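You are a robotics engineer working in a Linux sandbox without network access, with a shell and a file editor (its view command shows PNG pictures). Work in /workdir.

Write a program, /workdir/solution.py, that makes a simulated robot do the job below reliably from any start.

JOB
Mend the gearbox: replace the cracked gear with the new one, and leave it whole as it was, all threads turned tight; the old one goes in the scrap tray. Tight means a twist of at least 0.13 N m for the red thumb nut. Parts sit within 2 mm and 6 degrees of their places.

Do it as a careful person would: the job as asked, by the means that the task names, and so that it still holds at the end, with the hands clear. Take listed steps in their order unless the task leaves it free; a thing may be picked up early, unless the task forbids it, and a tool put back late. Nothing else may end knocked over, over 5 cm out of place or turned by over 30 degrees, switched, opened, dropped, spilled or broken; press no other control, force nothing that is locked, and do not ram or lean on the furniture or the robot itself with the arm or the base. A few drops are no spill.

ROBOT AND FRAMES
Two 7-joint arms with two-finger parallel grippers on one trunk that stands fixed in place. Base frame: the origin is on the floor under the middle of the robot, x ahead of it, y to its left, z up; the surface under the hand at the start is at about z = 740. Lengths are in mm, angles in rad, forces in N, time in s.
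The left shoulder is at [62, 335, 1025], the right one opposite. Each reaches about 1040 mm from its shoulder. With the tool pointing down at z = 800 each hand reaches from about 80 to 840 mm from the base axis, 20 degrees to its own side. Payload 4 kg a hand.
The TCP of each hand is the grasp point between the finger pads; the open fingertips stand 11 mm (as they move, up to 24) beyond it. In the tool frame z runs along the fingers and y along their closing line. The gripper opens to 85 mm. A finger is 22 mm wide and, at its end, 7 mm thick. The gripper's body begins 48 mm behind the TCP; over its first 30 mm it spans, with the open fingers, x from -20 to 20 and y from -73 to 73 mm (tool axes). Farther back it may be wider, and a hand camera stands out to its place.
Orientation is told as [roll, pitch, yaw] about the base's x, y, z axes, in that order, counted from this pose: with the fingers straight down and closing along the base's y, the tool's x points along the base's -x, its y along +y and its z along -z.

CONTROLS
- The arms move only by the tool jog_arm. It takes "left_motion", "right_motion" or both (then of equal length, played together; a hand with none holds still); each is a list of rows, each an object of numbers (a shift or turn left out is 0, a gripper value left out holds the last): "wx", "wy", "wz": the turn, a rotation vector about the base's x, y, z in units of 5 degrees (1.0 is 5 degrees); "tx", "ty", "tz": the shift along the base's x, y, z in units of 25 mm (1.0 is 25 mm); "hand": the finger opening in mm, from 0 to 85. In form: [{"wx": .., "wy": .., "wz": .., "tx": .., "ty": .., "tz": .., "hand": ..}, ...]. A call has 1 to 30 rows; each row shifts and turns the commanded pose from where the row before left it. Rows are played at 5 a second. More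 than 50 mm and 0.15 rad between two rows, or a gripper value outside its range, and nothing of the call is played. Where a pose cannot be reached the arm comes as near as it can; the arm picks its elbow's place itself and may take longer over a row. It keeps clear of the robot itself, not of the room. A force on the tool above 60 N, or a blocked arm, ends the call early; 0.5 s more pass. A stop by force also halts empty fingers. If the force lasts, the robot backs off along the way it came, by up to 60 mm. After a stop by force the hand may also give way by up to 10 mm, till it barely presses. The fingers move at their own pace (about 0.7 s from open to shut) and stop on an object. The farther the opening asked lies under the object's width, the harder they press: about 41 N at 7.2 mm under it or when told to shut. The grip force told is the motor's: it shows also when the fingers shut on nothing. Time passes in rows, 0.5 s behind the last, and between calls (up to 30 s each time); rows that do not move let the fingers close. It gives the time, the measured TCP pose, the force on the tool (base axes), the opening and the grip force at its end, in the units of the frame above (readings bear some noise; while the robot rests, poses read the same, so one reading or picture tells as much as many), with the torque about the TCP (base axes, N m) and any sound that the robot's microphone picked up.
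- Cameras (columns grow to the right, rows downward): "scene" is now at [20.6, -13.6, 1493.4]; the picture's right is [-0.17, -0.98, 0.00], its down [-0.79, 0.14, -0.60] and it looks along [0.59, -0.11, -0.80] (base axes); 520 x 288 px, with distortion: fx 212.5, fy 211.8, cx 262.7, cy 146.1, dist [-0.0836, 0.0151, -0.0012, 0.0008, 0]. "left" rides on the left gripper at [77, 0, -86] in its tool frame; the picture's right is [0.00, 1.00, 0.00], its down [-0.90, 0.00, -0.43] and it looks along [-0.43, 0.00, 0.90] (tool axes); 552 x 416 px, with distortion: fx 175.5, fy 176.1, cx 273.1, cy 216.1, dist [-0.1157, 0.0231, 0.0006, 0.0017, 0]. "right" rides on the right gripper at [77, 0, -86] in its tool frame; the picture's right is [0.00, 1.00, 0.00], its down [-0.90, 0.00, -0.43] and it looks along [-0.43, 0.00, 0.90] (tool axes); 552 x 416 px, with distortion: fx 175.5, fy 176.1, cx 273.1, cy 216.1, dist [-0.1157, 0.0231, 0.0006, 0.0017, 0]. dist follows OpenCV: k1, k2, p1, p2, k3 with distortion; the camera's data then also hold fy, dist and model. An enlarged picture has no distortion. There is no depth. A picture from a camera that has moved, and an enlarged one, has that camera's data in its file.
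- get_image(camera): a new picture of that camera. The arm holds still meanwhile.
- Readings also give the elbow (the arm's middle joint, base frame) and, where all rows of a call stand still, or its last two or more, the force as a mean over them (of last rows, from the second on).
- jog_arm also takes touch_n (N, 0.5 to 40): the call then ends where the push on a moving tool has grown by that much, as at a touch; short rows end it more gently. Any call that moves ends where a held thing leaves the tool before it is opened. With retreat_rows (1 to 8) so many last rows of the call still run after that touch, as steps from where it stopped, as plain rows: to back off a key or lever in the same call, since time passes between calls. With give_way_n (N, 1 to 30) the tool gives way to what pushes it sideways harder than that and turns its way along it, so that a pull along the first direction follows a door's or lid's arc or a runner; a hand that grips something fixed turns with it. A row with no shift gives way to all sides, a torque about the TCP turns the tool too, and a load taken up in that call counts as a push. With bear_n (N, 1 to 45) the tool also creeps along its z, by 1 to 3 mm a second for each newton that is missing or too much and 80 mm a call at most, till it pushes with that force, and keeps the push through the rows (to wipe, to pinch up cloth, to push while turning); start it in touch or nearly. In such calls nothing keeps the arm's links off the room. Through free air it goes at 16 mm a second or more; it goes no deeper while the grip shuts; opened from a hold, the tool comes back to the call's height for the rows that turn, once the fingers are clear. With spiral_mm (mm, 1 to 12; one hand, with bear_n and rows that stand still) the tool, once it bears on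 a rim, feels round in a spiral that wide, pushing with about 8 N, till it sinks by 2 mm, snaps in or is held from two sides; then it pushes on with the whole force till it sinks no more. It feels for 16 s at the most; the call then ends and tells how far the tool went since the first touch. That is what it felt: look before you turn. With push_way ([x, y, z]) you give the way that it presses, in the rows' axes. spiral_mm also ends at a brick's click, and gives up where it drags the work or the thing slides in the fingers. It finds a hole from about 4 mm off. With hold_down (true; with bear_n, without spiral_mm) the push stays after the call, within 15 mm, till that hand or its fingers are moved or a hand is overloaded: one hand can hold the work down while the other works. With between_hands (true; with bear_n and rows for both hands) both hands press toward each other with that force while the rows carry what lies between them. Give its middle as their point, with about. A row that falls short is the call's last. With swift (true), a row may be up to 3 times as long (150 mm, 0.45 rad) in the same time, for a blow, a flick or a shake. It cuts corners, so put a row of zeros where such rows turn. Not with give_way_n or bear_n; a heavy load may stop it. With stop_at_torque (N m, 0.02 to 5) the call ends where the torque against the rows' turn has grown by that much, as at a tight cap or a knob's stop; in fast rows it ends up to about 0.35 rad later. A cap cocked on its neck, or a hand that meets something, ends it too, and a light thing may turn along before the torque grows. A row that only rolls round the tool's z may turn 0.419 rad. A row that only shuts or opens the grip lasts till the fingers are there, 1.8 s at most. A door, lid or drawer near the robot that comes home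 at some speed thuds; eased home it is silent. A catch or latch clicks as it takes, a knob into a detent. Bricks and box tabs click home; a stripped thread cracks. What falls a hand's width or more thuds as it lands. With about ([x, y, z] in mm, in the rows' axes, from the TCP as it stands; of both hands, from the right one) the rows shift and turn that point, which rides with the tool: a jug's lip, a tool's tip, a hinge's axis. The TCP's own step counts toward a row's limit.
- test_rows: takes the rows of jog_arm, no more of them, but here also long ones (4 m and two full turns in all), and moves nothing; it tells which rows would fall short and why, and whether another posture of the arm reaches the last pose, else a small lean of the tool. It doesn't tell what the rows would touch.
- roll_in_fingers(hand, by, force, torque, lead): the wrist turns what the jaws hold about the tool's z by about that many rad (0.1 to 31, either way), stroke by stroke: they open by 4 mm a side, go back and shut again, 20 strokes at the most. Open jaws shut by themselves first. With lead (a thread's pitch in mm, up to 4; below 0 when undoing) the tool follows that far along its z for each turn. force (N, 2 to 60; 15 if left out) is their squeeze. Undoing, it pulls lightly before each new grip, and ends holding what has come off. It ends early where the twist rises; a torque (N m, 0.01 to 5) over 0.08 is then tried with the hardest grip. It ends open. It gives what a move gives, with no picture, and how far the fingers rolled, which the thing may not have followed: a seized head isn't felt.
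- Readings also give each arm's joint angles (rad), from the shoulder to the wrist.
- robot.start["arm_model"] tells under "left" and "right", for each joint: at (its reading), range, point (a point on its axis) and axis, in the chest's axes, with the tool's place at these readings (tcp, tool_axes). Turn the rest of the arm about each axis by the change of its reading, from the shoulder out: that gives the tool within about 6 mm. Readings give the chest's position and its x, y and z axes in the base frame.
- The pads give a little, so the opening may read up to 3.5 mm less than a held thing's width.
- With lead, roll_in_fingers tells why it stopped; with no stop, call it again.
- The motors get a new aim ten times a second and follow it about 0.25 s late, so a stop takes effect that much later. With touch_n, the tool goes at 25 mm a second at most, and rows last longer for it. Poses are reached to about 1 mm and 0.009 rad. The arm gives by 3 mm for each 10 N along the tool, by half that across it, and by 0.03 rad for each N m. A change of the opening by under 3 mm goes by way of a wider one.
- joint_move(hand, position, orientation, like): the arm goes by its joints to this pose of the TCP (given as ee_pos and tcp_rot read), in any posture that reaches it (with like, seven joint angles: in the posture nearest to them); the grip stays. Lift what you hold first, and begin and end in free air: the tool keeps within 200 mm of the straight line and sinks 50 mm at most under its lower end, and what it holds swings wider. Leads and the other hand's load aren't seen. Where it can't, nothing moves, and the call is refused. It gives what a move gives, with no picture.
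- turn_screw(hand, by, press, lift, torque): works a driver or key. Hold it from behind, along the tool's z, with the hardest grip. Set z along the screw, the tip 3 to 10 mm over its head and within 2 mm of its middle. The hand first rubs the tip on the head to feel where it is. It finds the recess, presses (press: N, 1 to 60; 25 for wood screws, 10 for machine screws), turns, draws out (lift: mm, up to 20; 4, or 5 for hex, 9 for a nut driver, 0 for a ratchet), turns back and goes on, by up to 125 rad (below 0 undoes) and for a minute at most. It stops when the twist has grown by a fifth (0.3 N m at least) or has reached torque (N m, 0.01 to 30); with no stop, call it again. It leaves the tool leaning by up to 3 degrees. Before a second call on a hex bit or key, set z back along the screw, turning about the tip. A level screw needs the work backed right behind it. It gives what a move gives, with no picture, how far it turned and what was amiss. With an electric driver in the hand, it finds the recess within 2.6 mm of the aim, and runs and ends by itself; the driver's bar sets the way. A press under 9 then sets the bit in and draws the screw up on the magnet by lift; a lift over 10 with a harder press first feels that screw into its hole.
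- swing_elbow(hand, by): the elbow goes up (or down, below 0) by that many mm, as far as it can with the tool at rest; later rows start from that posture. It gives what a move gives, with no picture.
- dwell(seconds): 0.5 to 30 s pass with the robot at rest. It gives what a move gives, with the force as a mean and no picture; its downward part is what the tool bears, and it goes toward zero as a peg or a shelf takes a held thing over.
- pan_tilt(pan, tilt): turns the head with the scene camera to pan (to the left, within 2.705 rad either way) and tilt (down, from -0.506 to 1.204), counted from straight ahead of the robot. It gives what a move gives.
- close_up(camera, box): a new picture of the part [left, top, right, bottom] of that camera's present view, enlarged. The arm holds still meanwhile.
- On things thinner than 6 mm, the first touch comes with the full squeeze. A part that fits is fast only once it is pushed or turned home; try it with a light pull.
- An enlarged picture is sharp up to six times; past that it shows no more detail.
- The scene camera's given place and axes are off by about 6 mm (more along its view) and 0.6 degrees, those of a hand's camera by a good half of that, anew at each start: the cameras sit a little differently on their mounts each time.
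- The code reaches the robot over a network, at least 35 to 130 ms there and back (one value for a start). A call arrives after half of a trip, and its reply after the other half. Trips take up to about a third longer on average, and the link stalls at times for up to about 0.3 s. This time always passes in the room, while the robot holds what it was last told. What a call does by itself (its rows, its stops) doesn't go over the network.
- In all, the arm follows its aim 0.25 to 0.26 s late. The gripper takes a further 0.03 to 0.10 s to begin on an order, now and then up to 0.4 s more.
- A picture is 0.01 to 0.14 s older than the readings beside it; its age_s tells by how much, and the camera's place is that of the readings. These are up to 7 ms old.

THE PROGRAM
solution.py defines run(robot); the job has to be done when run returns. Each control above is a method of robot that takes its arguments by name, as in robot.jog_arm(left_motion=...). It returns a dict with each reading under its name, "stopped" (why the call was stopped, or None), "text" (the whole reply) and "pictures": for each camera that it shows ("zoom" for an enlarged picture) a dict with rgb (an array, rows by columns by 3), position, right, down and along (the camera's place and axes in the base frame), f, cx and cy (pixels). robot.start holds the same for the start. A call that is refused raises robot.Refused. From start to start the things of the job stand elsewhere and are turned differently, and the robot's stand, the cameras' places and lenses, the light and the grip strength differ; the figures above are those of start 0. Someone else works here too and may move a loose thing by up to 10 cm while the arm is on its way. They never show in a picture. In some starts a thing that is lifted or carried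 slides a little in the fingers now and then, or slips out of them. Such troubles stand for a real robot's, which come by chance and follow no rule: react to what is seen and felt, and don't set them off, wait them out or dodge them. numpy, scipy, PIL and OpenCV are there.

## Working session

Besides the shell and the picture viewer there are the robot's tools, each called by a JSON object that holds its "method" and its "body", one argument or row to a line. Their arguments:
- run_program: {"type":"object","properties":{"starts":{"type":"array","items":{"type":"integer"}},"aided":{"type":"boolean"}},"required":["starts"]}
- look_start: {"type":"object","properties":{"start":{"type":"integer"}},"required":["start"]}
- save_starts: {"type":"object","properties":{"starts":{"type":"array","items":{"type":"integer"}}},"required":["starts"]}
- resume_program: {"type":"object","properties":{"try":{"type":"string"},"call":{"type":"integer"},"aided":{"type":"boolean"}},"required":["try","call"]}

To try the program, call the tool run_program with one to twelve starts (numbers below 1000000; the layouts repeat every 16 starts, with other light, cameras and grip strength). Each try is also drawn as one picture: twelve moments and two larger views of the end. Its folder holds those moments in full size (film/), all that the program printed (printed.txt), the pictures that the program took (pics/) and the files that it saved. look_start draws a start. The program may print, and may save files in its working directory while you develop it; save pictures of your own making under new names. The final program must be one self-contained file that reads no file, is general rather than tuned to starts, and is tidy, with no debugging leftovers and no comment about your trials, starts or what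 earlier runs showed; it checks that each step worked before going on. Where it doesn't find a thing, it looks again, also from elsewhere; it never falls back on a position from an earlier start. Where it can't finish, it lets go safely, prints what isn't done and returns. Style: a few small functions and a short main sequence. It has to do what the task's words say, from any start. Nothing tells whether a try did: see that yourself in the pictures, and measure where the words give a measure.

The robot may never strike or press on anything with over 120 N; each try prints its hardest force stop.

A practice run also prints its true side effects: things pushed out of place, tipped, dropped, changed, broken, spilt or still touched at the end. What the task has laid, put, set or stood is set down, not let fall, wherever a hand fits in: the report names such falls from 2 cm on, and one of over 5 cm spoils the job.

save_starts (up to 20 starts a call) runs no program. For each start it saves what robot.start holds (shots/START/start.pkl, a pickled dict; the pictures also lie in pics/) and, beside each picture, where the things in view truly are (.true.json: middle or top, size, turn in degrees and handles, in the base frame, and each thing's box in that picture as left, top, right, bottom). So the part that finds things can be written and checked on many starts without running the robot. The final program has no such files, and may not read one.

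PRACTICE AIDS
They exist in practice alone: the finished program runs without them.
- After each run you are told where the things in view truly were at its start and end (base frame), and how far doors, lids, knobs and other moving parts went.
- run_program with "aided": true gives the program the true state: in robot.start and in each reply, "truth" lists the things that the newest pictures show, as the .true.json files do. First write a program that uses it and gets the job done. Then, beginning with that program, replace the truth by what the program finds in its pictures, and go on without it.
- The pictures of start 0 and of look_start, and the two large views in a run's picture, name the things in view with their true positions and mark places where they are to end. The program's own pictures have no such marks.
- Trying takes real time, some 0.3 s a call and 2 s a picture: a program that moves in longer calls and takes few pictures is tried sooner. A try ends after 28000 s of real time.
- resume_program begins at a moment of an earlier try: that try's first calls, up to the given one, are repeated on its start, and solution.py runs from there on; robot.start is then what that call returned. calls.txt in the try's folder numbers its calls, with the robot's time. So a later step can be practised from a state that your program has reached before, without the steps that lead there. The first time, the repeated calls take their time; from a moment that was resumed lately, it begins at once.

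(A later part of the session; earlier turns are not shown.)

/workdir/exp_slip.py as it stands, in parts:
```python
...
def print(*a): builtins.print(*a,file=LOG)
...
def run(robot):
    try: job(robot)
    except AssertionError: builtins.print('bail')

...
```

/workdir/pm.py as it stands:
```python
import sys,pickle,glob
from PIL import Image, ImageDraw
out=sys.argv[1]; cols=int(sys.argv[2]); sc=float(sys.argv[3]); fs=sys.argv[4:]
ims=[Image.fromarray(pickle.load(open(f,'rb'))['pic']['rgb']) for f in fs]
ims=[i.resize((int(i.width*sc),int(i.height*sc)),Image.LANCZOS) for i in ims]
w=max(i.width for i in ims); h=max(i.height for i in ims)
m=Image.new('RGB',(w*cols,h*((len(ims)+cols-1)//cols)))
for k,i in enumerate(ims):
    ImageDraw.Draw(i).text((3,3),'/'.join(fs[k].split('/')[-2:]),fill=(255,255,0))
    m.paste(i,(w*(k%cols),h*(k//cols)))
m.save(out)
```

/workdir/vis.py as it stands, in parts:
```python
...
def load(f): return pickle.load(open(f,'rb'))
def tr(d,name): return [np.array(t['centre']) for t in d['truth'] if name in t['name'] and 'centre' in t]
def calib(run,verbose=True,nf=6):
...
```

View /workdir/m1.png

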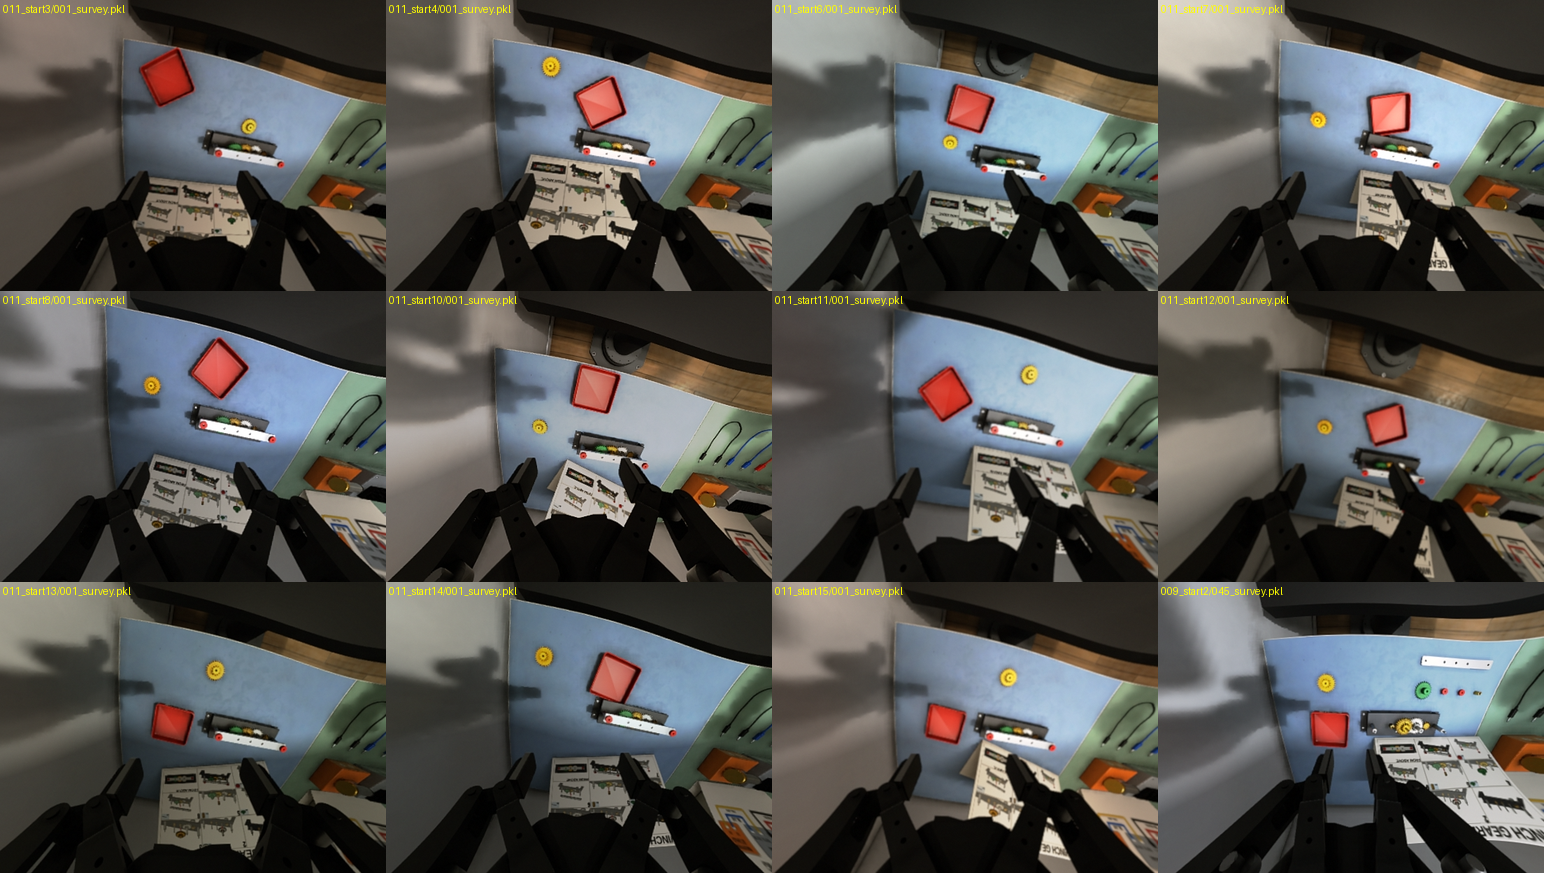

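```bash
cd /workdir; cat > v2.py <<'E'
import cv2, numpy as np
from collections import namedtuple
from scipy.optimize import least_squares
from scipy.spatial.transform import Rotation
Blob = namedtuple('Blob', 'centre length breadth angle')
HUES = {'red': (0, 18), 'yellow': (45, 22), 'green': (130, 35)}
def colour_mask(rgb, colour):
    hue, saturation, value = cv2.split(cv2.cvtColor(np.maximum(rgb, 0) + 3, cv2.COLOR_RGB2HSV))
    middle, spread = HUES[colour]
    return (np.abs((hue - middle + 180) % 360 - 180) < spread) & (saturation > 0.33)

class View:
    def __init__(self, picture, mount=np.zeros(6)):
        self.picture = picture
        axes = np.column_stack([picture['right'], picture['down'], picture['along']])
        self.origin = picture['position'] + axes @ mount[:3]
        self.axes = axes @ Rotation.from_rotvec(mount[3:]).as_matrix()

    def project(self, points):
        picture = self.picture
        local = (points - self.origin) @ self.axes
        flat = local[..., :2] / np.maximum(local[..., 2:], 1)
        if 'dist' in picture:
            square = (flat ** 2).sum(-1, keepdims=True)
            flat = flat * (1 + picture['dist'][0] * square + picture['dist'][1] * square ** 2)
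        return flat * [picture['f'], picture.get('fy', picture['f'])] + [picture['cx'], picture['cy']]

    def plan(self, centre, half, step):
        ticks = np.arange(-half, half, step)
        points = np.dstack(np.meshgrid(ticks, ticks, 0.0, indexing='ij')) + centre
        pixels = self.project(points).astype(np.float32)
        return cv2.remap(self.picture['rgb'].astype(np.float32), pixels, None, cv2.INTER_CUBIC), points

    def blobs(self, colour, centre, half, step):
        rgb, points = self.plan(centre, half, step)
        found = []
        for outline in cv2.findContours(colour_mask(rgb, colour).astype(np.uint8), cv2.RETR_EXTERNAL, cv2.CHAIN_APPROX_NONE)[0]:
            outline = outline[:, 0, ::-1].astype(np.float32) * step
            moments = cv2.moments(outline)
            if moments['m00'] > 30:
                _, sides, angle = cv2.minAreaRect(outline)
                middle = points[0, 0] + np.array([moments['m10'], moments['m01'], 0]) / moments['m00']
                found.append(Blob(middle, max(sides) + step, min(sides) + step, np.radians(angle + 90 * (sides[1] > sides[0]))))
        return found

    def holes(self, centre, half, radius, least=0.45):
        step = radius / 12
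        rgb, points = self.plan(centre, half, step)
        slope = np.dstack(np.gradient(cv2.GaussianBlur(rgb.mean(2), (0, 0), 1)))
        slope /= cv2.dilate(np.linalg.norm(slope, axis=2), np.ones((7, 7)))[..., None] + 0.5
        offsets = np.mgrid[-16:17, -16:17].transpose(1, 2, 0)
        distance = np.linalg.norm(offsets, axis=2, keepdims=True) + 1e-6
        weight = np.exp(-(distance - 12) ** 2 / 2)
        ring = (offsets / distance * weight / weight.sum()).astype(np.float32)
        score = cv2.matchTemplate(slope, ring, cv2.TM_CCORR)
        found = []
        for i, j in np.argwhere((score == cv2.dilate(score, np.ones((25, 25)))) & (score > least)):
            patch = np.maximum(score[max(i-2,0):i + 3, max(j-2,0):j + 3] - 0.85 * score[i, j], 0)
            where = points[16 + max(i-2,0):, 16 + max(j-2,0):][:patch.shape[0], :patch.shape[1]]
            found.append(((where * patch[..., None]).sum((0, 1)) / patch.sum(), score[i, j]))
        return sorted(found, key=lambda hole: -hole[1])
E
cat > t3.py <<'E'
import glob,pickle,time
from v2 import *
from vis import load,tr
np.set_printoptions(precision=2,suppress=True,linewidth=220)
SH=np.array([-42.6,-4.4,33.8])
def cal(run,use=range(8),verbose=False,rad=3.45):
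    ds=[load(f) for f in sorted(glob.glob(run+'/*cal.pkl'))]
    if len(ds)<8: return
    c=tr(ds[0],'bridge')[0]+[0,0,4]; P=c+SH[:,None]*[0,1,0]
    obs=[]
    for i in use:
        v=View(ds[i]['pic']); H=v.holes(c,62,rad,.3); s=[]
        for k in range(3):
            h=[h for h in H if np.linalg.norm(h[0]-P[k])<10]
            s.append(h[0][1] if h else 0)
            if h and h[0][1]>.45: obs.append((ds[i]['pic'],k,v.project(h[0][0])))
        if verbose: print(np.array(s),np.array([h[1] for h in H if np.linalg.norm(h[0]-P,axis=1).min()>10][:3]))
    def res(x):
        Q=x[6:9]+np.array([-1,0,1])[:,None]*x[9:12]
        return np.concatenate([View(p,x[:6]).project(Q[k])-uv for p,k,uv in obs]+[x[:3]/10,x[3:6]/.02])
    r=least_squares(res,np.r_[np.zeros(6),P[1],0,38.2,0],loss='soft_l1',f_scale=.5,x_scale='jac')
    x=r.x
    out=[]
    for tag,y in(('nutR',-102),('nutL',102)):
        v=View(load(glob.glob(run+'/*'+tag+'.pkl')[0])['pic'],x[:6]); n=c+[0,y,12]
        b=max(v.blobs('red',n,20,.2),key=lambda b:b.length); out+=[*(b.centre-n)[:2],b.length]
    d=load(sorted(glob.glob(run+'/*new_top.pkl'))[0]); n=tr(d,'new')[0]-[0,0,1]
    b=max(View(d['pic'],x[:6]).blobs('yellow',n,50,.3),key=lambda b:b.length); out+=[*(b.centre-n)[:2],b.length]
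    print(run[-7:],len(obs),x[:3],np.degrees(x[3:6]),'hole',x[6:9]-c,x[9:],'rms %.2f'%np.sqrt(np.mean(r.fun**2)),np.array(out))
    return x[:6]
if __name__=='__main__':
    t=time.time()
    M={run:cal(run,verbose=run[-2:] in('t1','12','t8')) for run in sorted(glob.glob('runs/011*'))}
    pickle.dump(M,open('mounts.pkl','wb')); print(time.time()-t)
E
python3 t3.py
```

```text
[0.69 0.72 0.72] [0.38 0.3  0.3 ]
[0.65 0.7  0.69] [0.4  0.38 0.33]
[0.54 0.56 0.65] [0.41 0.38 0.37]
[0.65 0.66 0.59] [0.48 0.41 0.39]
[0.55 0.67 0.6 ] [0.44 0.42 0.34]
[0.63 0.67 0.67] [0.4  0.33 0.32]
[0.69 0.63 0.61] [0.33 0.33 0.31]
[0.65 0.67 0.63] [0.42 0.41 0.4 ]
_start1 24 [ 1.47  1.55 -3.48] [ 0.11 -0.29 -0.02] hole [-0.3  -4.42  0.7 ] [-0.08 38.23 -0.  ] rms 0.31 [ 0.07 -0.62 21.15 -0.37  0.01 20.2  -0.09 -0.82 55.55]
start10 22 [-0.49  3.91 -2.96] [-0.17 -0.25 -0.15] hole [-0.11 -4.27  1.02] [-0.09 38.15 -0.02] rms 0.33 [ 1.14  1.24 26.2  -0.2   0.25 20.24 -0.47 -0.4  55.24]
start11 22 [-1.85 -3.05  5.75] [0.07 0.22 0.23] hole [-0.22 -4.61  0.87] [-0.11 38.08  0.09] rms 0.36 [ 0.31 -1.3  22.4   0.12  0.38 21.3  -0.37 -0.53 55.29]
start13 14 [ 0.09  0.92 15.85] [ 0.25 -0.04  0.13] hole [-0.09 -4.74  0.69] [ 0.04 38.55  0.17] rms 5.41 [ 0.27 -1.53 22.85 -0.12  0.07 20.6  -0.39 -0.56 56.18]
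start14 21 [ 0.25 -0.35 -1.12] [-0.43 -0.13  0.01] hole [-0.   -4.34  0.41] [-0.03 38.22 -0.14] rms 0.32 [ 0.43 -1.8  22.2  -0.01  0.02 20.4   0.27 -0.86 55.45]
start15 24 [0.02 0.58 0.9 ] [ 0.18 -0.31 -0.05] hole [ 0.53 -4.23  0.67] [-0.03 38.23 -0.04] rms 0.36 [ 1.67 -1.03 21.6   0.52  0.28 20.32 -0.38 -0.56 55.59]
_start3 24 [-2.19  1.53  5.28] [0.02 0.11 0.27] hole [ 0.21 -3.92  0.72] [ 0.03 38.1   0.06] rms 0.27 [ 0.66  0.27 24.6   0.21  0.67 20.19  0.39  0.19 55.57]
_start4 24 [ 1.01 -0.65  0.45] [ 0.2  -0.53  0.38] hole [ 0.09 -4.23  0.98] [ 0.06 38.11  0.08] rms 0.43 [ -0.2    0.13  25.2   -0.21   0.07  20.18 -49.1   -7.91  67.2 ]Traceback (most recent call last):
  File "/workdir/t3.py", line 33, in <module>
    M={run:cal(run,verbose=run[-2:] in('t1','12','t8')) for run in sorted(glob.glob('runs/011*'))}
           ~~~^^^^^^^^^^^^^^^^^^^^^^^^^^^^^^^^^^^^^^^^^
  File "/workdir/t3.py", line 25, in cal
    v=View(load(glob.glob(run+'/*'+tag+'.pkl')[0])['pic'],x[:6]); n=c+[0,y,12]
                ~~~~~~~~~~~~~~~~~~~~~~~~~~~~~~^^^
IndexError: list index out of range
```

```bash
cd /workdir; python3 -c "
from t3 import *
cal('runs/011_start13',verbose=True)
cal('runs/011_start8',verbose=True)
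"; python3 pm.py m1.png 4 0.7 runs/011_start13/00[5-9]* runs/011_start13/01[0-4]* runs/011_start10/013* runs/011_start4/013*
```

```text
[0.61 0.65 0.64] [0.37 0.31]
[0.   0.49 0.46] [0.4  0.4  0.38]
[0.4  0.41 0.42] [0.41 0.4  0.37]
[0.   0.49 0.49] [0.51 0.43 0.36]
[0.47 0.46 0.39] [0.37 0.36 0.35]
[0.   0.43 0.51] [0.37 0.36 0.34]
[0.48 0.46 0.56] [0.4  0.37 0.35]
[0.43 0.47 0.43] [0.49 0.46 0.44]
start13 14 [ 0.09  0.92 15.85] [ 0.25 -0.04  0.13] hole [-0.09 -4.74  0.69] [ 0.04 38.55  0.17] rms 5.41 [ 0.27 -1.53 22.85 -0.12  0.07 20.6  -0.39 -0.56 56.18]
[0.72 0.73 0.74] [0.36 0.33 0.31]
[0.68 0.74 0.73] [0.44 0.38 0.37]
[0.59 0.61 0.5 ] [0.39 0.39 0.38]
[0.65 0.65 0.51] [0.51 0.45 0.41]
[0.64 0.62 0.61] [0.34 0.32 0.31]
[0.64 0.67 0.68] [0.39 0.37 0.33]
[0.7  0.65 0.62] [0.39 0.35 0.32]
[0.67 0.68 0.66] [0.46 0.41 0.41]
_start8 24 [-0.7   1.1   0.19] [ 0.07  0.07 -0.15] hole [ 0.11 -3.8   1.07] [ 0.05 38.23  0.02] rms 0.21 [ 1.08  0.   24.4  -0.03  0.43 20.21 -0.22 -0.22 55.32]
```

View /workdir/m1.png

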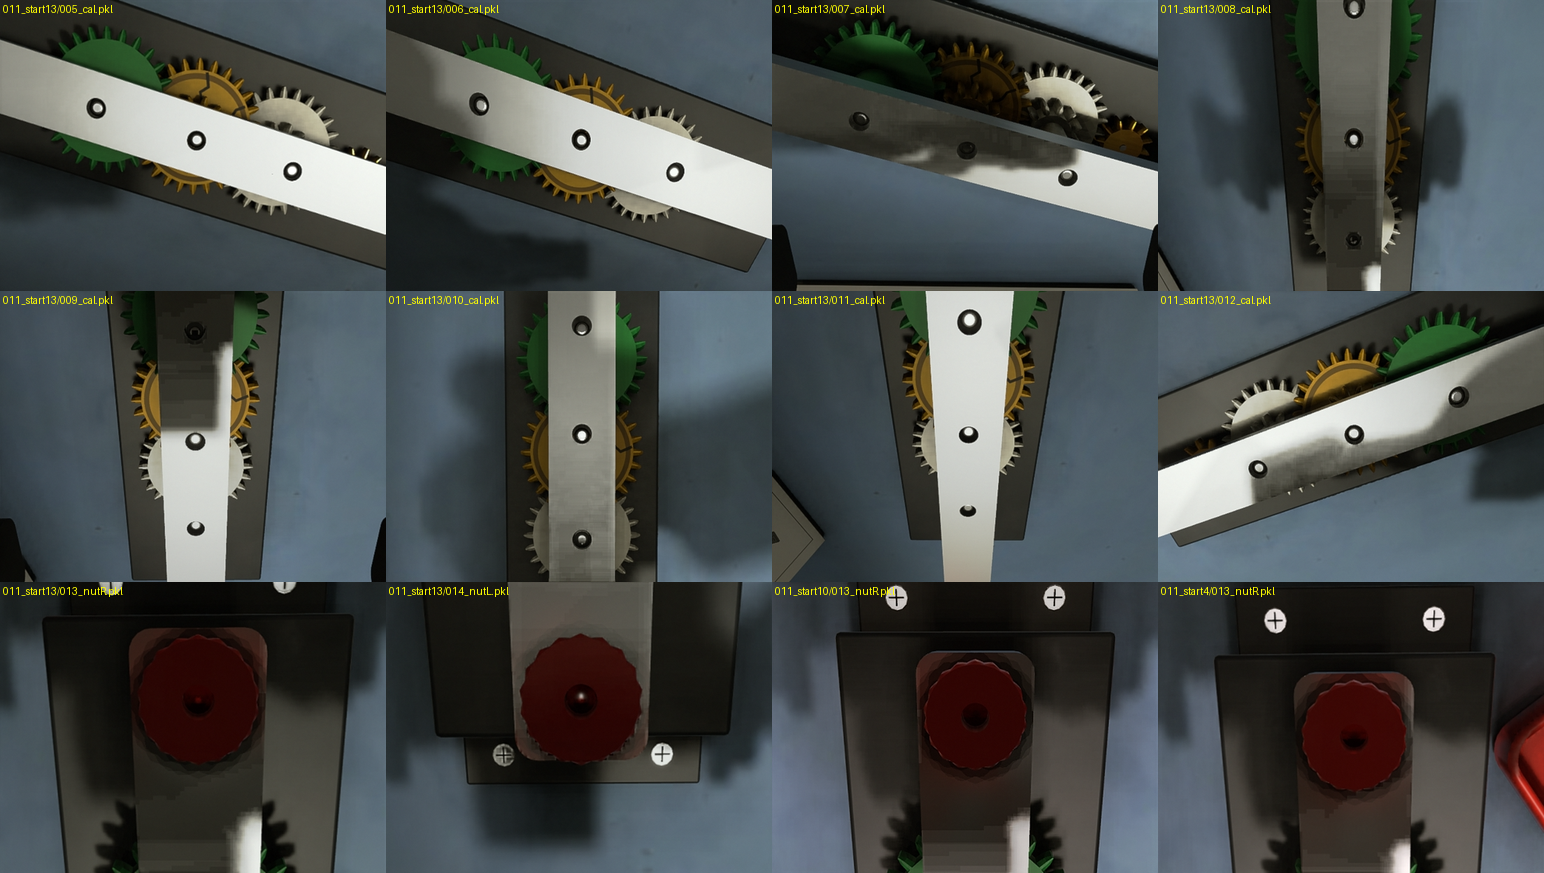

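```bash
cd /workdir; python3 - <<'E'
s=open('v2.py').read()
i=s.index('    def holes(')
s=s[:i]+'''    def circles(self, centre, half, radius, tint=(1, 1, 1), least=0.45):
        step = radius / 12
        rgb, points = self.plan(centre, half + 19 * step, step)
        slope = np.dstack(np.gradient(cv2.GaussianBlur(rgb @ np.float32(tint), (0, 0), 1)))
        slope /= cv2.dilate(np.linalg.norm(slope, axis=2), np.ones((7, 7)))[..., None] + 1
        score = np.max([cv2.matchTemplate(slope, ring(size), cv2.TM_CCORR) for size in (10, 11, 12, 13, 14.3)], 0)
        peaks = (score == cv2.dilate(score, np.ones((25, 25)))) & (score > least)
        found = []
        for i, j in np.argwhere(peaks[2:-2, 2:-2]):
            top = score[i + 2, j + 2]
            weight = np.maximum(score[i:i + 5, j:j + 5, None] - 0.85 * top, 0)
            found.append(((points[i + 17:i + 22, j + 17:j + 22] * weight).sum((0, 1)) / weight.sum(), top))
        return sorted(found, key=lambda circle: -circle[1])
    def holes(s,c,h,r,l): return s.circles(c,h,r,least=l)

def ring(radius):
    offsets = np.mgrid[-17:18, -17:18].transpose(1, 2, 0)
    distance = np.linalg.norm(offsets, axis=2, keepdims=True) + 1e-6
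    weight = np.exp(-(distance - radius) ** 2 / 2)
    return (offsets / distance * weight / weight.sum()).astype(np.float32)
'''
open('v2.py','w').write(s)
s=open('t3.py').read()
s=s.replace("""b=max(v.blobs('red',n,20,.2),key=lambda b:b.length); out+=[*(b.centre-n)[:2],b.length]""","""b=v.circles(n,8,9.8,(-1,1,0))[0]; out+=[*(b[0]-n)[:2],b[1]]""").replace("if len(ds)<8: return","if len(ds)<8 or not glob.glob(run+'/*nutL*'): return").replace("<10]","<13]").replace("verbose=run[-2:] in('t1','12','t8')","verbose=run[-2:] in('13',)").replace("max(View(d['pic'],x[:6]).blobs('yellow',n,50,.3),key=lambda b:b.length)","min(View(d['pic'],x[:6]).blobs('yellow',n,50,.3),key=lambda b:np.linalg.norm(b.centre-n))")
open('t3.py','w').write(s)
E
python3 t3.py
cat > t4.py <<'E'
import glob,pickle,time
from v2 import *
from vis import load,tr,calib
np.set_printoptions(precision=2,suppress=True,linewidth=220)
M=pickle.load(open('mounts.pkl','rb'))
for run,m in M.items():
    if m is None: continue
    o=[]
    for f in sorted(glob.glob(run+'/*new_carried.pkl')+glob.glob(run+'/*new_held.pkl'))[:6]:
        d=load(f); n=tr(d,'new')[0]+[0,0,9]
        h=View(d['pic'],m).circles(n,10,3.3,least=.2)
        o.append('%5.1f %5.1f %.2f/%.2f'%(*(h[0][0]-n)[:2],h[0][1],h[1][1] if len(h)>1 else 0) if h else 'none')
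    print(run[-7:],' | '.join(o))
for run in ['runs/009_start0','runs/009_start2','runs/009_start9']:
    m=calib(run,False)
    for name,r,dz in (('nut',2.7,14),('sleeve',4,8.5),('green',3.3,7.5),('new',3.3,15.5),('bar',3.45,17.5)):
        o=[]
        for f in sorted(sum([glob.glob(f'{run}/*{name}_{t}.pkl') for t in('held','lifted','carry','aim')],[]))[-6:]:
            d=load(f); n=np.array(d['r']['right_ee_pos'])-[0,4.4*(name=='bar'),dz]
            h=View(d['pic'],m).circles(n,8,r,least=.2)
            o.append('%s %5.1f %5.1f %.2f/%.2f'%(f.split('_')[-1][:3],*(h[0][0]-n)[:2],h[0][1],h[1][1] if len(h)>1 else 0) if h else 'none')
        print(run[-2:],name,' | '.join(o))
E
python3 t4.py
```

```text
_start1 24 [ 1.47  1.55 -3.48] [ 0.11 -0.29 -0.02] hole [-0.3  -4.42  0.7 ] [-0.08 38.23 -0.  ] rms 0.31 [-0.38 -0.26  0.65 -0.31 -0.03  0.68 -0.09 -0.82 55.55]
start10 22 [-0.49  3.91 -2.96] [-0.17 -0.25 -0.15] hole [-0.11 -4.27  1.02] [-0.09 38.15 -0.02] rms 0.33 [-0.25  0.05  0.63 -0.3  -0.02  0.69 -0.47 -0.4  55.24]
start11 24 [-1.78 -2.94  5.66] [0.1  0.19 0.3 ] hole [-0.24 -4.62  0.9 ] [-0.04 38.12  0.06] rms 0.56 [-0.37 -0.3   0.62 -0.32  0.04  0.66 -0.4  -0.47 55.07]
[0.74 0.74 0.74] [0.42 0.38 0.38]
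[0.63 0.71 0.71] [0.63 0.44 0.42]
[0.48 0.59 0.58] [0.47 0.44 0.41]
[0.31 0.62 0.49] [0.55 0.44 0.44]
[0.56 0.61 0.59] [0.41 0.4  0.4 ]
[0.59 0.65 0.68] [0.4 0.4 0.4]
[0.71 0.67 0.67] [0.41 0.39 0.39]
[0.61 0.65 0.62] [0.5  0.48 0.48]
start13 23 [ 0.18  0.   17.29] [ 0.14 -0.09  0.09] hole [-0.   -4.86  0.87] [ 0.02 38.3  -0.15] rms 0.64 [-0.02 -0.26  0.61 -0.21 -0.12  0.65 -0.21 -0.61 55.9 ]
start14 24 [ 0.34 -0.33 -1.24] [-0.42 -0.17  0.06] hole [-0.04 -4.37  0.3 ] [-0.01 38.14  0.14] rms 0.69 [-0.23 -0.29  0.6  -0.2   0.04  0.67  0.19 -0.81 55.45]
start15 24 [0.02 0.63 0.72] [ 0.18 -0.31 -0.05] hole [ 0.53 -4.26  0.69] [-0.03 38.28  0.  ] rms 0.38 [ 0.61 -0.17  0.66  0.59  0.49  0.67 -0.4  -0.58 55.61]
_start3 24 [-2.18  1.62  5.14] [0.03 0.1  0.27] hole [ 0.21 -3.93  0.75] [ 0.03 38.14  0.09] rms 0.36 [-0.11  0.45  0.62  0.21  0.62  0.67  0.38  0.19 55.58]
_start4 24 [ 1.01 -0.58  0.33] [ 0.22 -0.54  0.38] hole [ 0.09 -4.25  1.01] [ 0.07 38.15  0.11] rms 0.57 [-0.25 -0.15  0.64 -0.22  0.12  0.68  0.72 -0.9  55.54]
_start8 24 [-0.7   1.12  0.18] [ 0.08  0.08 -0.16] hole [ 0.11 -3.8   1.07] [ 0.05 38.23  0.  ] rms 0.23 [ 0.25  0.54  0.64 -0.17  0.54  0.68 -0.22 -0.22 55.32]
16.143876552581787
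_start1  -4.5   9.7 0.29/0.28 |  -0.2   0.6 0.58/0.23 |  -0.6   0.1 0.48/0.21 |  -0.4  -0.1 0.60/0.23 |  -0.2  -0.2 0.43/0.24 |   0.6   0.6 0.56/0.29
start10  -0.1   0.6 0.22/0.21 | none |   0.1   0.6 0.56/0.44 |   0.0   0.2 0.60/0.42 |  -7.6   9.6 0.40/0.33 |   0.1  -0.1 0.62/0.43
start11  -5.9   9.7 0.40/0.35 |   0.7   0.1 0.66/0.28 |  -0.7  -0.0 0.48/0.41 |  -0.2   0.1 0.65/0.25 |  -0.9  -0.3 0.45/0.45 |  -0.5   0.1 0.67/0.29
start13   4.6  -5.2 0.29/0.27 |   0.5  -0.9 0.57/0.40 |   0.2   0.3 0.31/0.26 |   1.1  -0.5 0.57/0.27 |   0.1  -0.4 0.32/0.26 |   0.9  -0.2 0.58/0.27
start14  -0.2  -0.2 0.41/0.25 |   0.0   0.5 0.60/0.27 |  -4.5   9.9 0.39/0.28 |   0.2   0.0 0.62/0.28 |   0.0  -0.5 0.33/0.24 |  -0.1  -0.1 0.60/0.29
start15   0.4   0.1 0.60/0.38 |   0.3   0.2 0.66/0.47 |  -5.8   9.7 0.42/0.41 |   0.5   0.5 0.68/0.50 |  -5.9   9.4 0.41/0.36 |   0.8   0.1 0.68/0.49
_start3  -0.0   0.8 0.64/0.24 |   0.4   0.3 0.61/0.25 |  -6.2   9.7 0.43/0.35 |   0.9   0.3 0.63/0.26 |  -5.7   9.8 0.38/0.31 |   0.5   0.1 0.65/0.45
_start4  -9.6   6.9 0.33/0.33 |   0.6  -0.2 0.30/0.24 |   0.3   0.7 0.61/0.24 |   0.1   0.1 0.41/0.24 |   0.6   0.5 0.60/0.31 |  -0.3  -0.3 0.42/0.28
_start8   0.0  -0.0 0.50/0.38 |   0.6  -0.0 0.59/0.39 |   0.4  -0.1 0.45/0.38 |   0.6   1.1 0.60/0.40 |  -7.5   9.0 0.40/0.40 |   0.8   0.6 0.56/0.40
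t0 nut hel  -0.5   0.8 0.67/0.33 | lif  -0.8   1.4 0.70/0.40 | aim  -1.7   0.2 0.52/0.31 | hel  -0.4   2.9 0.68/0.34 | lif  -0.2   2.4 0.74/0.39 | aim  -0.3  -7.4 0.33/0.29
t0 sleeve hel  -4.5  -5.1 0.38/0.37 | lif  -0.6   2.6 0.69/0.44 | car  -0.5   2.4 0.67/0.42 | hel  -0.5   3.0 0.70/0.38 | lif  -0.3   2.9 0.71/0.43 | aim  -0.2   2.8 0.66/0.41
t0 green hel  -0.2  -2.1 0.46/0.20 | lif  -0.3   1.9 0.66/0.00 | car  -0.3   1.8 0.67/0.39 | hel  -0.3   1.4 0.59/0.00 | lif  -0.1   1.3 0.69/0.00 | aim  -0.3   1.5 0.59/0.00
t0 new hel  -0.5   0.1 0.23/0.22 | lif  -0.3   0.5 0.68/0.27 | aim  -0.5  -0.1 0.63/0.00
t0 bar hel  -0.4   2.0 0.56/0.24 | lif  -0.5   2.5 0.62/0.00 | car  -0.1   2.6 0.61/0.00 | hel  -0.8   1.5 0.73/0.00 | lif  -0.6   1.0 0.65/0.00 | aim  -0.4   0.9 0.57/0.00
t2 nut car  -0.2  -0.3 0.67/0.35 | car  -0.1  -0.7 0.66/0.30
t2 sleeve hel  -0.3  -0.5 0.31/0.28 | lif  -0.5  -0.1 0.66/0.45 | car  -0.5  -0.2 0.62/0.43
t2 green hel  -0.2  -5.0 0.36/0.30 | lif  -0.4  -0.3 0.63/0.00 | car   0.1  -0.5 0.60/0.23
t2 new hel  -7.5  -1.3 0.22/0.00 | none
t2 bar hel  -0.7  -1.0 0.55/0.24 | lif  -0.5  -0.7 0.51/0.27 | car   0.6  -0.7 0.42/0.20
t9 nut hel  -0.1   0.7 0.60/0.32 | lif   0.3   0.9 0.64/0.31 | aim  -0.6   7.7 0.33/0.30 | hel  -0.1   0.8 0.66/0.36 | lif   0.2   0.6 0.68/0.27 | aim   3.2   6.0 0.31/0.30
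t9 sleeve hel   4.7  -6.1 0.35/0.35 | lif   0.2   1.1 0.61/0.38 | car   0.1   1.4 0.63/0.42 | hel  -0.2   0.6 0.67/0.28 | lif  -0.0   0.7 0.65/0.43 | aim  -0.0   0.5 0.65/0.39
t9 green hel  -0.4  -2.8 0.38/0.29 | lif  -0.2   1.2 0.58/0.26 | car   0.6   1.4 0.55/0.00 | hel   0.3   0.7 0.50/0.26 | lif   0.2   1.1 0.56/0.22 | aim  -0.0   0.8 0.26/0.25
t9 new hel   4.5  -5.7 0.22/0.21 | lif   0.9  -0.3 0.62/0.22 | aim   0.3   0.3 0.53/0.22
t9 bar hel  -0.1   1.7 0.61/0.00 | lif  -0.0   1.9 0.56/0.25 | car   1.0   2.1 0.44/0.22 | hel   0.3   0.7 0.67/0.00 | lif   0.9   1.0 0.41/0.30 | aim   0.4   0.3 0.50/0.24
```

```bash
cd /workdir; cat > t5.py <<'E'
import glob,pickle,time
from v2 import *
from vis import load,tr,calib
np.set_printoptions(precision=1,suppress=True,linewidth=220)
M=pickle.load(open('mounts.pkl','rb'))
for run,m in M.items():
    if m is None: continue
    o=''
    for f in sorted(sum([glob.glob(f'{run}/*new_{t}.pkl') for t in('lifted','carried','lowered')],[])):
        d=load(f); n=np.array(d['r']['right_ee_pos'])-[0,0,15.5]
        h=View(d['pic'],m).circles(n,7,3.3,least=.4)
        o+=(' |' if 'lifted' in f else '')+(' %.1f'%((h[0][0]-n)[0]) if h else ' --')
    print(run[-7:],o)
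E
python3 t5.py; grep -h "^REL" runs/011_start*/log.txt | grep -o ", [0-9]*) " | sort | uniq -c
```

```text
_start1  | 0.0 0.3 0.1 | 0.5 0.7 0.2 | -0.3 -0.5 -1.1 | 3.9 3.9 -- | 1.9 1.3 1.9 | -3.7 -3.6 -4.3 | 2.7 2.5 2.2 | -1.4 -1.1 -1.7
start10  | -1.6 -- | 1.1 1.1 -- | 2.1 1.9 2.1 | 0.0 -0.0 -- | -5.5 -5.4 -- | -0.7 -0.8 -- | -2.9 -2.9 -- | -0.6 -0.4 --
start11  | 1.2 1.1 0.9 | 0.2 0.5 -- | -0.2 -0.4 -0.7 | -1.5 -1.2 -- | 2.4 2.2 1.8 | 3.1 3.3 -- | -0.0 0.2 -0.1 | -0.5 -1.0 -1.4
start13  | 0.6 0.7 -- | 0.2 0.3 -- | 0.6 0.8 -- | 1.8 1.7 -- | 2.1 2.2 -- | 1.3 0.7 -- | 2.3 2.1 -- | 2.2 2.3 --
start14  | -1.1 -0.9 -- | 1.0 1.6 -- | 0.6 1.1 0.5 | 1.4 1.4 -- | -0.8 -0.1 -- | -1.7 -1.8 -- | 3.4 3.0 2.0 | 1.2 1.1 --
start15  | -0.7 -0.9 -- | -0.6 -0.5 -- | 0.6 0.2 -- | 3.6 3.7 3.4 | 0.3 0.0 0.2 | 0.6 0.7 -0.1 | 1.9 2.6 1.7 | -1.7 -1.6 -1.9
_start3  | -0.5 -0.2 -- | -0.3 -0.1 -- | -1.2 -1.7 -- | -2.4 -2.5 -- | 1.4 1.6 -- | -0.0 0.0 -- | 3.0 3.5 2.5 | -1.7 -1.7 --
_start4  | -- | -6.1 -5.9 -- | -0.1 0.0 -0.6 | -0.6 -0.6 -- | -1.4 -1.1 -- | -1.8 -1.7 -- | -0.3 -0.3 -0.7 | 2.7 3.1 --
_start8  | 2.2 2.0 1.5 | 0.6 0.8 0.1 | 0.9 0.7 0.7 | 1.1 1.0 0.7 | 0.9 0.7 -- | 3.0 3.6 2.6 | -0.8 -0.4 -0.5 | 0.9 1.2 1.0
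    274 , 0) 
     11 , 1) 
```

```bash
cd /workdir; for s in 1 3 4 8 10 11 13 14 15; do python3 - <<E
from vis import *
fs=sorted(glob.glob('runs/011_start$s/*.pkl'))
a=load(fs[0]); out=[]
last={}
for f in fs:
    for t in load(f)['truth']:
        if 'centre' in t and t['name'] in('scrap tray',) or (t['name']=='new gear' and int(f.split('/')[-1][:3])<22):
            p=np.array(t['centre'])
            if t['name'] in last and np.abs(p-last[t['name']]).max()>3: out.append((f[-18:],t['name'],(p-last[t['name']]).tolist()))
            last[t['name']]=p
print($s,out)
E
done; cat runs/011_start1/calls.txt | head -5; ls runs/011_start1 | grep -v pkl
```

```text
1 []
3 []
4 []
8 []
10 []
11 []
13 []
14 []
15 []
1 6.1 s jog_arm
2 7.8 s jog_arm
3 7.9 s get_image
4 8.0 s close_up
5 10.2 s jog_arm
calls.txt
film
film.png
log.txt
pics
printed.txt
solution.py
```

```bash
cd /workdir; python3 - <<'E'
import pickle,numpy as np,glob
from v2 import *
from vis import load,tr,calib
np.set_printoptions(precision=2,suppress=True,linewidth=200)
for s in range(0,16,3):
    d=pickle.load(open(f'shots/{s}/start.pkl','rb')); p=d['pictures']['right']
    R=Rotation.from_euler('xyz',d['right_tcp_rot'])
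    print(s,R.inv().apply(np.array(p['position'])-d['right_ee_pos']),R.inv().apply(p['along']),p['f'],p['cx'],p['cy'],p['rgb'].shape,type(p['position']),d['arm_model']['right']['point'][1])
# radial profile of the two yellow gears
M=pickle.load(open('mounts.pkl','rb'))
def prof(f,m,name):
    d=load(f); n=tr(d,name)[0]-[0,0,1]; v=View(d['pic'],m)
    b=min(v.blobs('yellow',n,50,.3),key=lambda b:np.linalg.norm(b.centre-n))
    rgb,P=v.plan(b.centre,30,.25); r=np.linalg.norm(P-b.centre,axis=2)
    pr=np.array([np.median(rgb[...,0][np.abs(r-x)<.3]) for x in np.arange(16,23.6,.5)])
    print(name,round(b.length,1),round(b.breadth,1),pr/pr.max())
for run in ['runs/009_start0','runs/009_start2','runs/009_start9']:
    m=calib(run,False)
    prof(sorted(glob.glob(run+'/*crack_top.pkl'))[-1],m,'crack')
for run,m in M.items():
    if m is not None: prof(sorted(glob.glob(run+'/*new_top.pkl'))[2],m,'new')
E
```

```text
0 [-77.03  -0.1   86.65] [ 0.43 -0.   -0.9 ] 175.5 273.1 216.1 (416, 552, 3) <class 'numpy.ndarray'> [62.6, -334.7, 0.0]
3 [-76.63   0.4   86.65] [ 0.43  0.   -0.9 ] 175.5 273.1 216.1 (416, 552, 3) <class 'numpy.ndarray'> [64.6, -332.9, 0.0]
6 [-76.6    0.35  86.3 ] [ 0.43 -0.   -0.9 ] 175.5 273.1 216.1 (416, 552, 3) <class 'numpy.ndarray'> [57.3, -334.7, 0.0]
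9 [-76.43  -0.3   86.85] [ 0.43 -0.   -0.9 ] 175.5 273.1 216.1 (416, 552, 3) <class 'numpy.ndarray'> [62.6, -334.7, 0.0]
12 [-77.2   0.1  86.5] [ 0.43  0.   -0.9 ] 175.5 273.1 216.1 (416, 552, 3) <class 'numpy.ndarray'> [57.5, -334.8, 0.0]
15 [-76.33  -0.1   86.45] [ 0.43  0.   -0.9 ] 175.5 273.1 216.1 (416, 552, 3) <class 'numpy.ndarray'> [64.6, -332.7, 0.0]
crack 55.0 54.7 [0.81 0.85 0.88 0.92 0.95 0.98 1.   0.96 0.81 0.57 0.51 0.52 0.63 0.93 0.98 0.87]
crack 54.6 54.6 [0.82 0.87 0.9  0.93 0.95 0.97 0.98 0.94 0.62 0.49 0.5  0.52 0.86 1.   0.93 0.64]
crack 54.8 54.5 [0.74 0.8  0.85 0.89 0.91 0.93 0.95 0.93 0.73 0.52 0.49 0.5  0.68 1.   0.96 0.82]
new 55.6 54.9 [0.94 0.95 0.95 0.96 0.96 0.96 0.96 0.97 0.97 0.97 0.97 0.97 0.97 0.98 1.   0.61]
new 55.3 54.4 [0.94 0.94 0.95 0.96 0.96 0.97 0.97 0.97 0.97 0.98 0.98 0.98 0.98 0.98 1.   0.71]
new 55.1 55.1 [0.82 0.84 0.84 0.84 0.85 0.86 0.88 0.91 0.94 0.95 0.97 0.98 1.   1.   0.74 0.57]
new 55.5 55.2 [0.94 0.96 0.97 0.98 0.98 0.99 0.99 0.99 0.99 0.99 0.99 1.   1.   0.99 0.67 0.37]
new 55.3 55.1 [0.57 0.58 0.58 0.62 0.64 0.67 0.69 0.72 0.76 0.81 0.87 0.93 1.   0.94 0.86 0.81]
new 55.4 54.8 [0.71 0.72 0.74 0.76 0.77 0.8  0.82 0.84 0.86 0.87 0.9  0.95 0.98 1.   0.9  0.78]
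new 55.4 55.1 [0.97 0.99 1.   1.   1.   1.   0.99 1.   0.99 0.99 0.99 0.99 0.99 0.94 0.63 0.4 ]
new 55.2 54.8 [0.96 0.96 0.97 0.97 0.98 0.98 0.98 0.99 0.99 0.99 0.99 0.99 0.99 1.   0.97 0.63]
new 55.2 54.6 [0.93 0.94 0.95 0.96 0.97 0.97 0.98 0.98 0.98 0.99 0.99 0.99 0.99 1.   1.   0.61]
```

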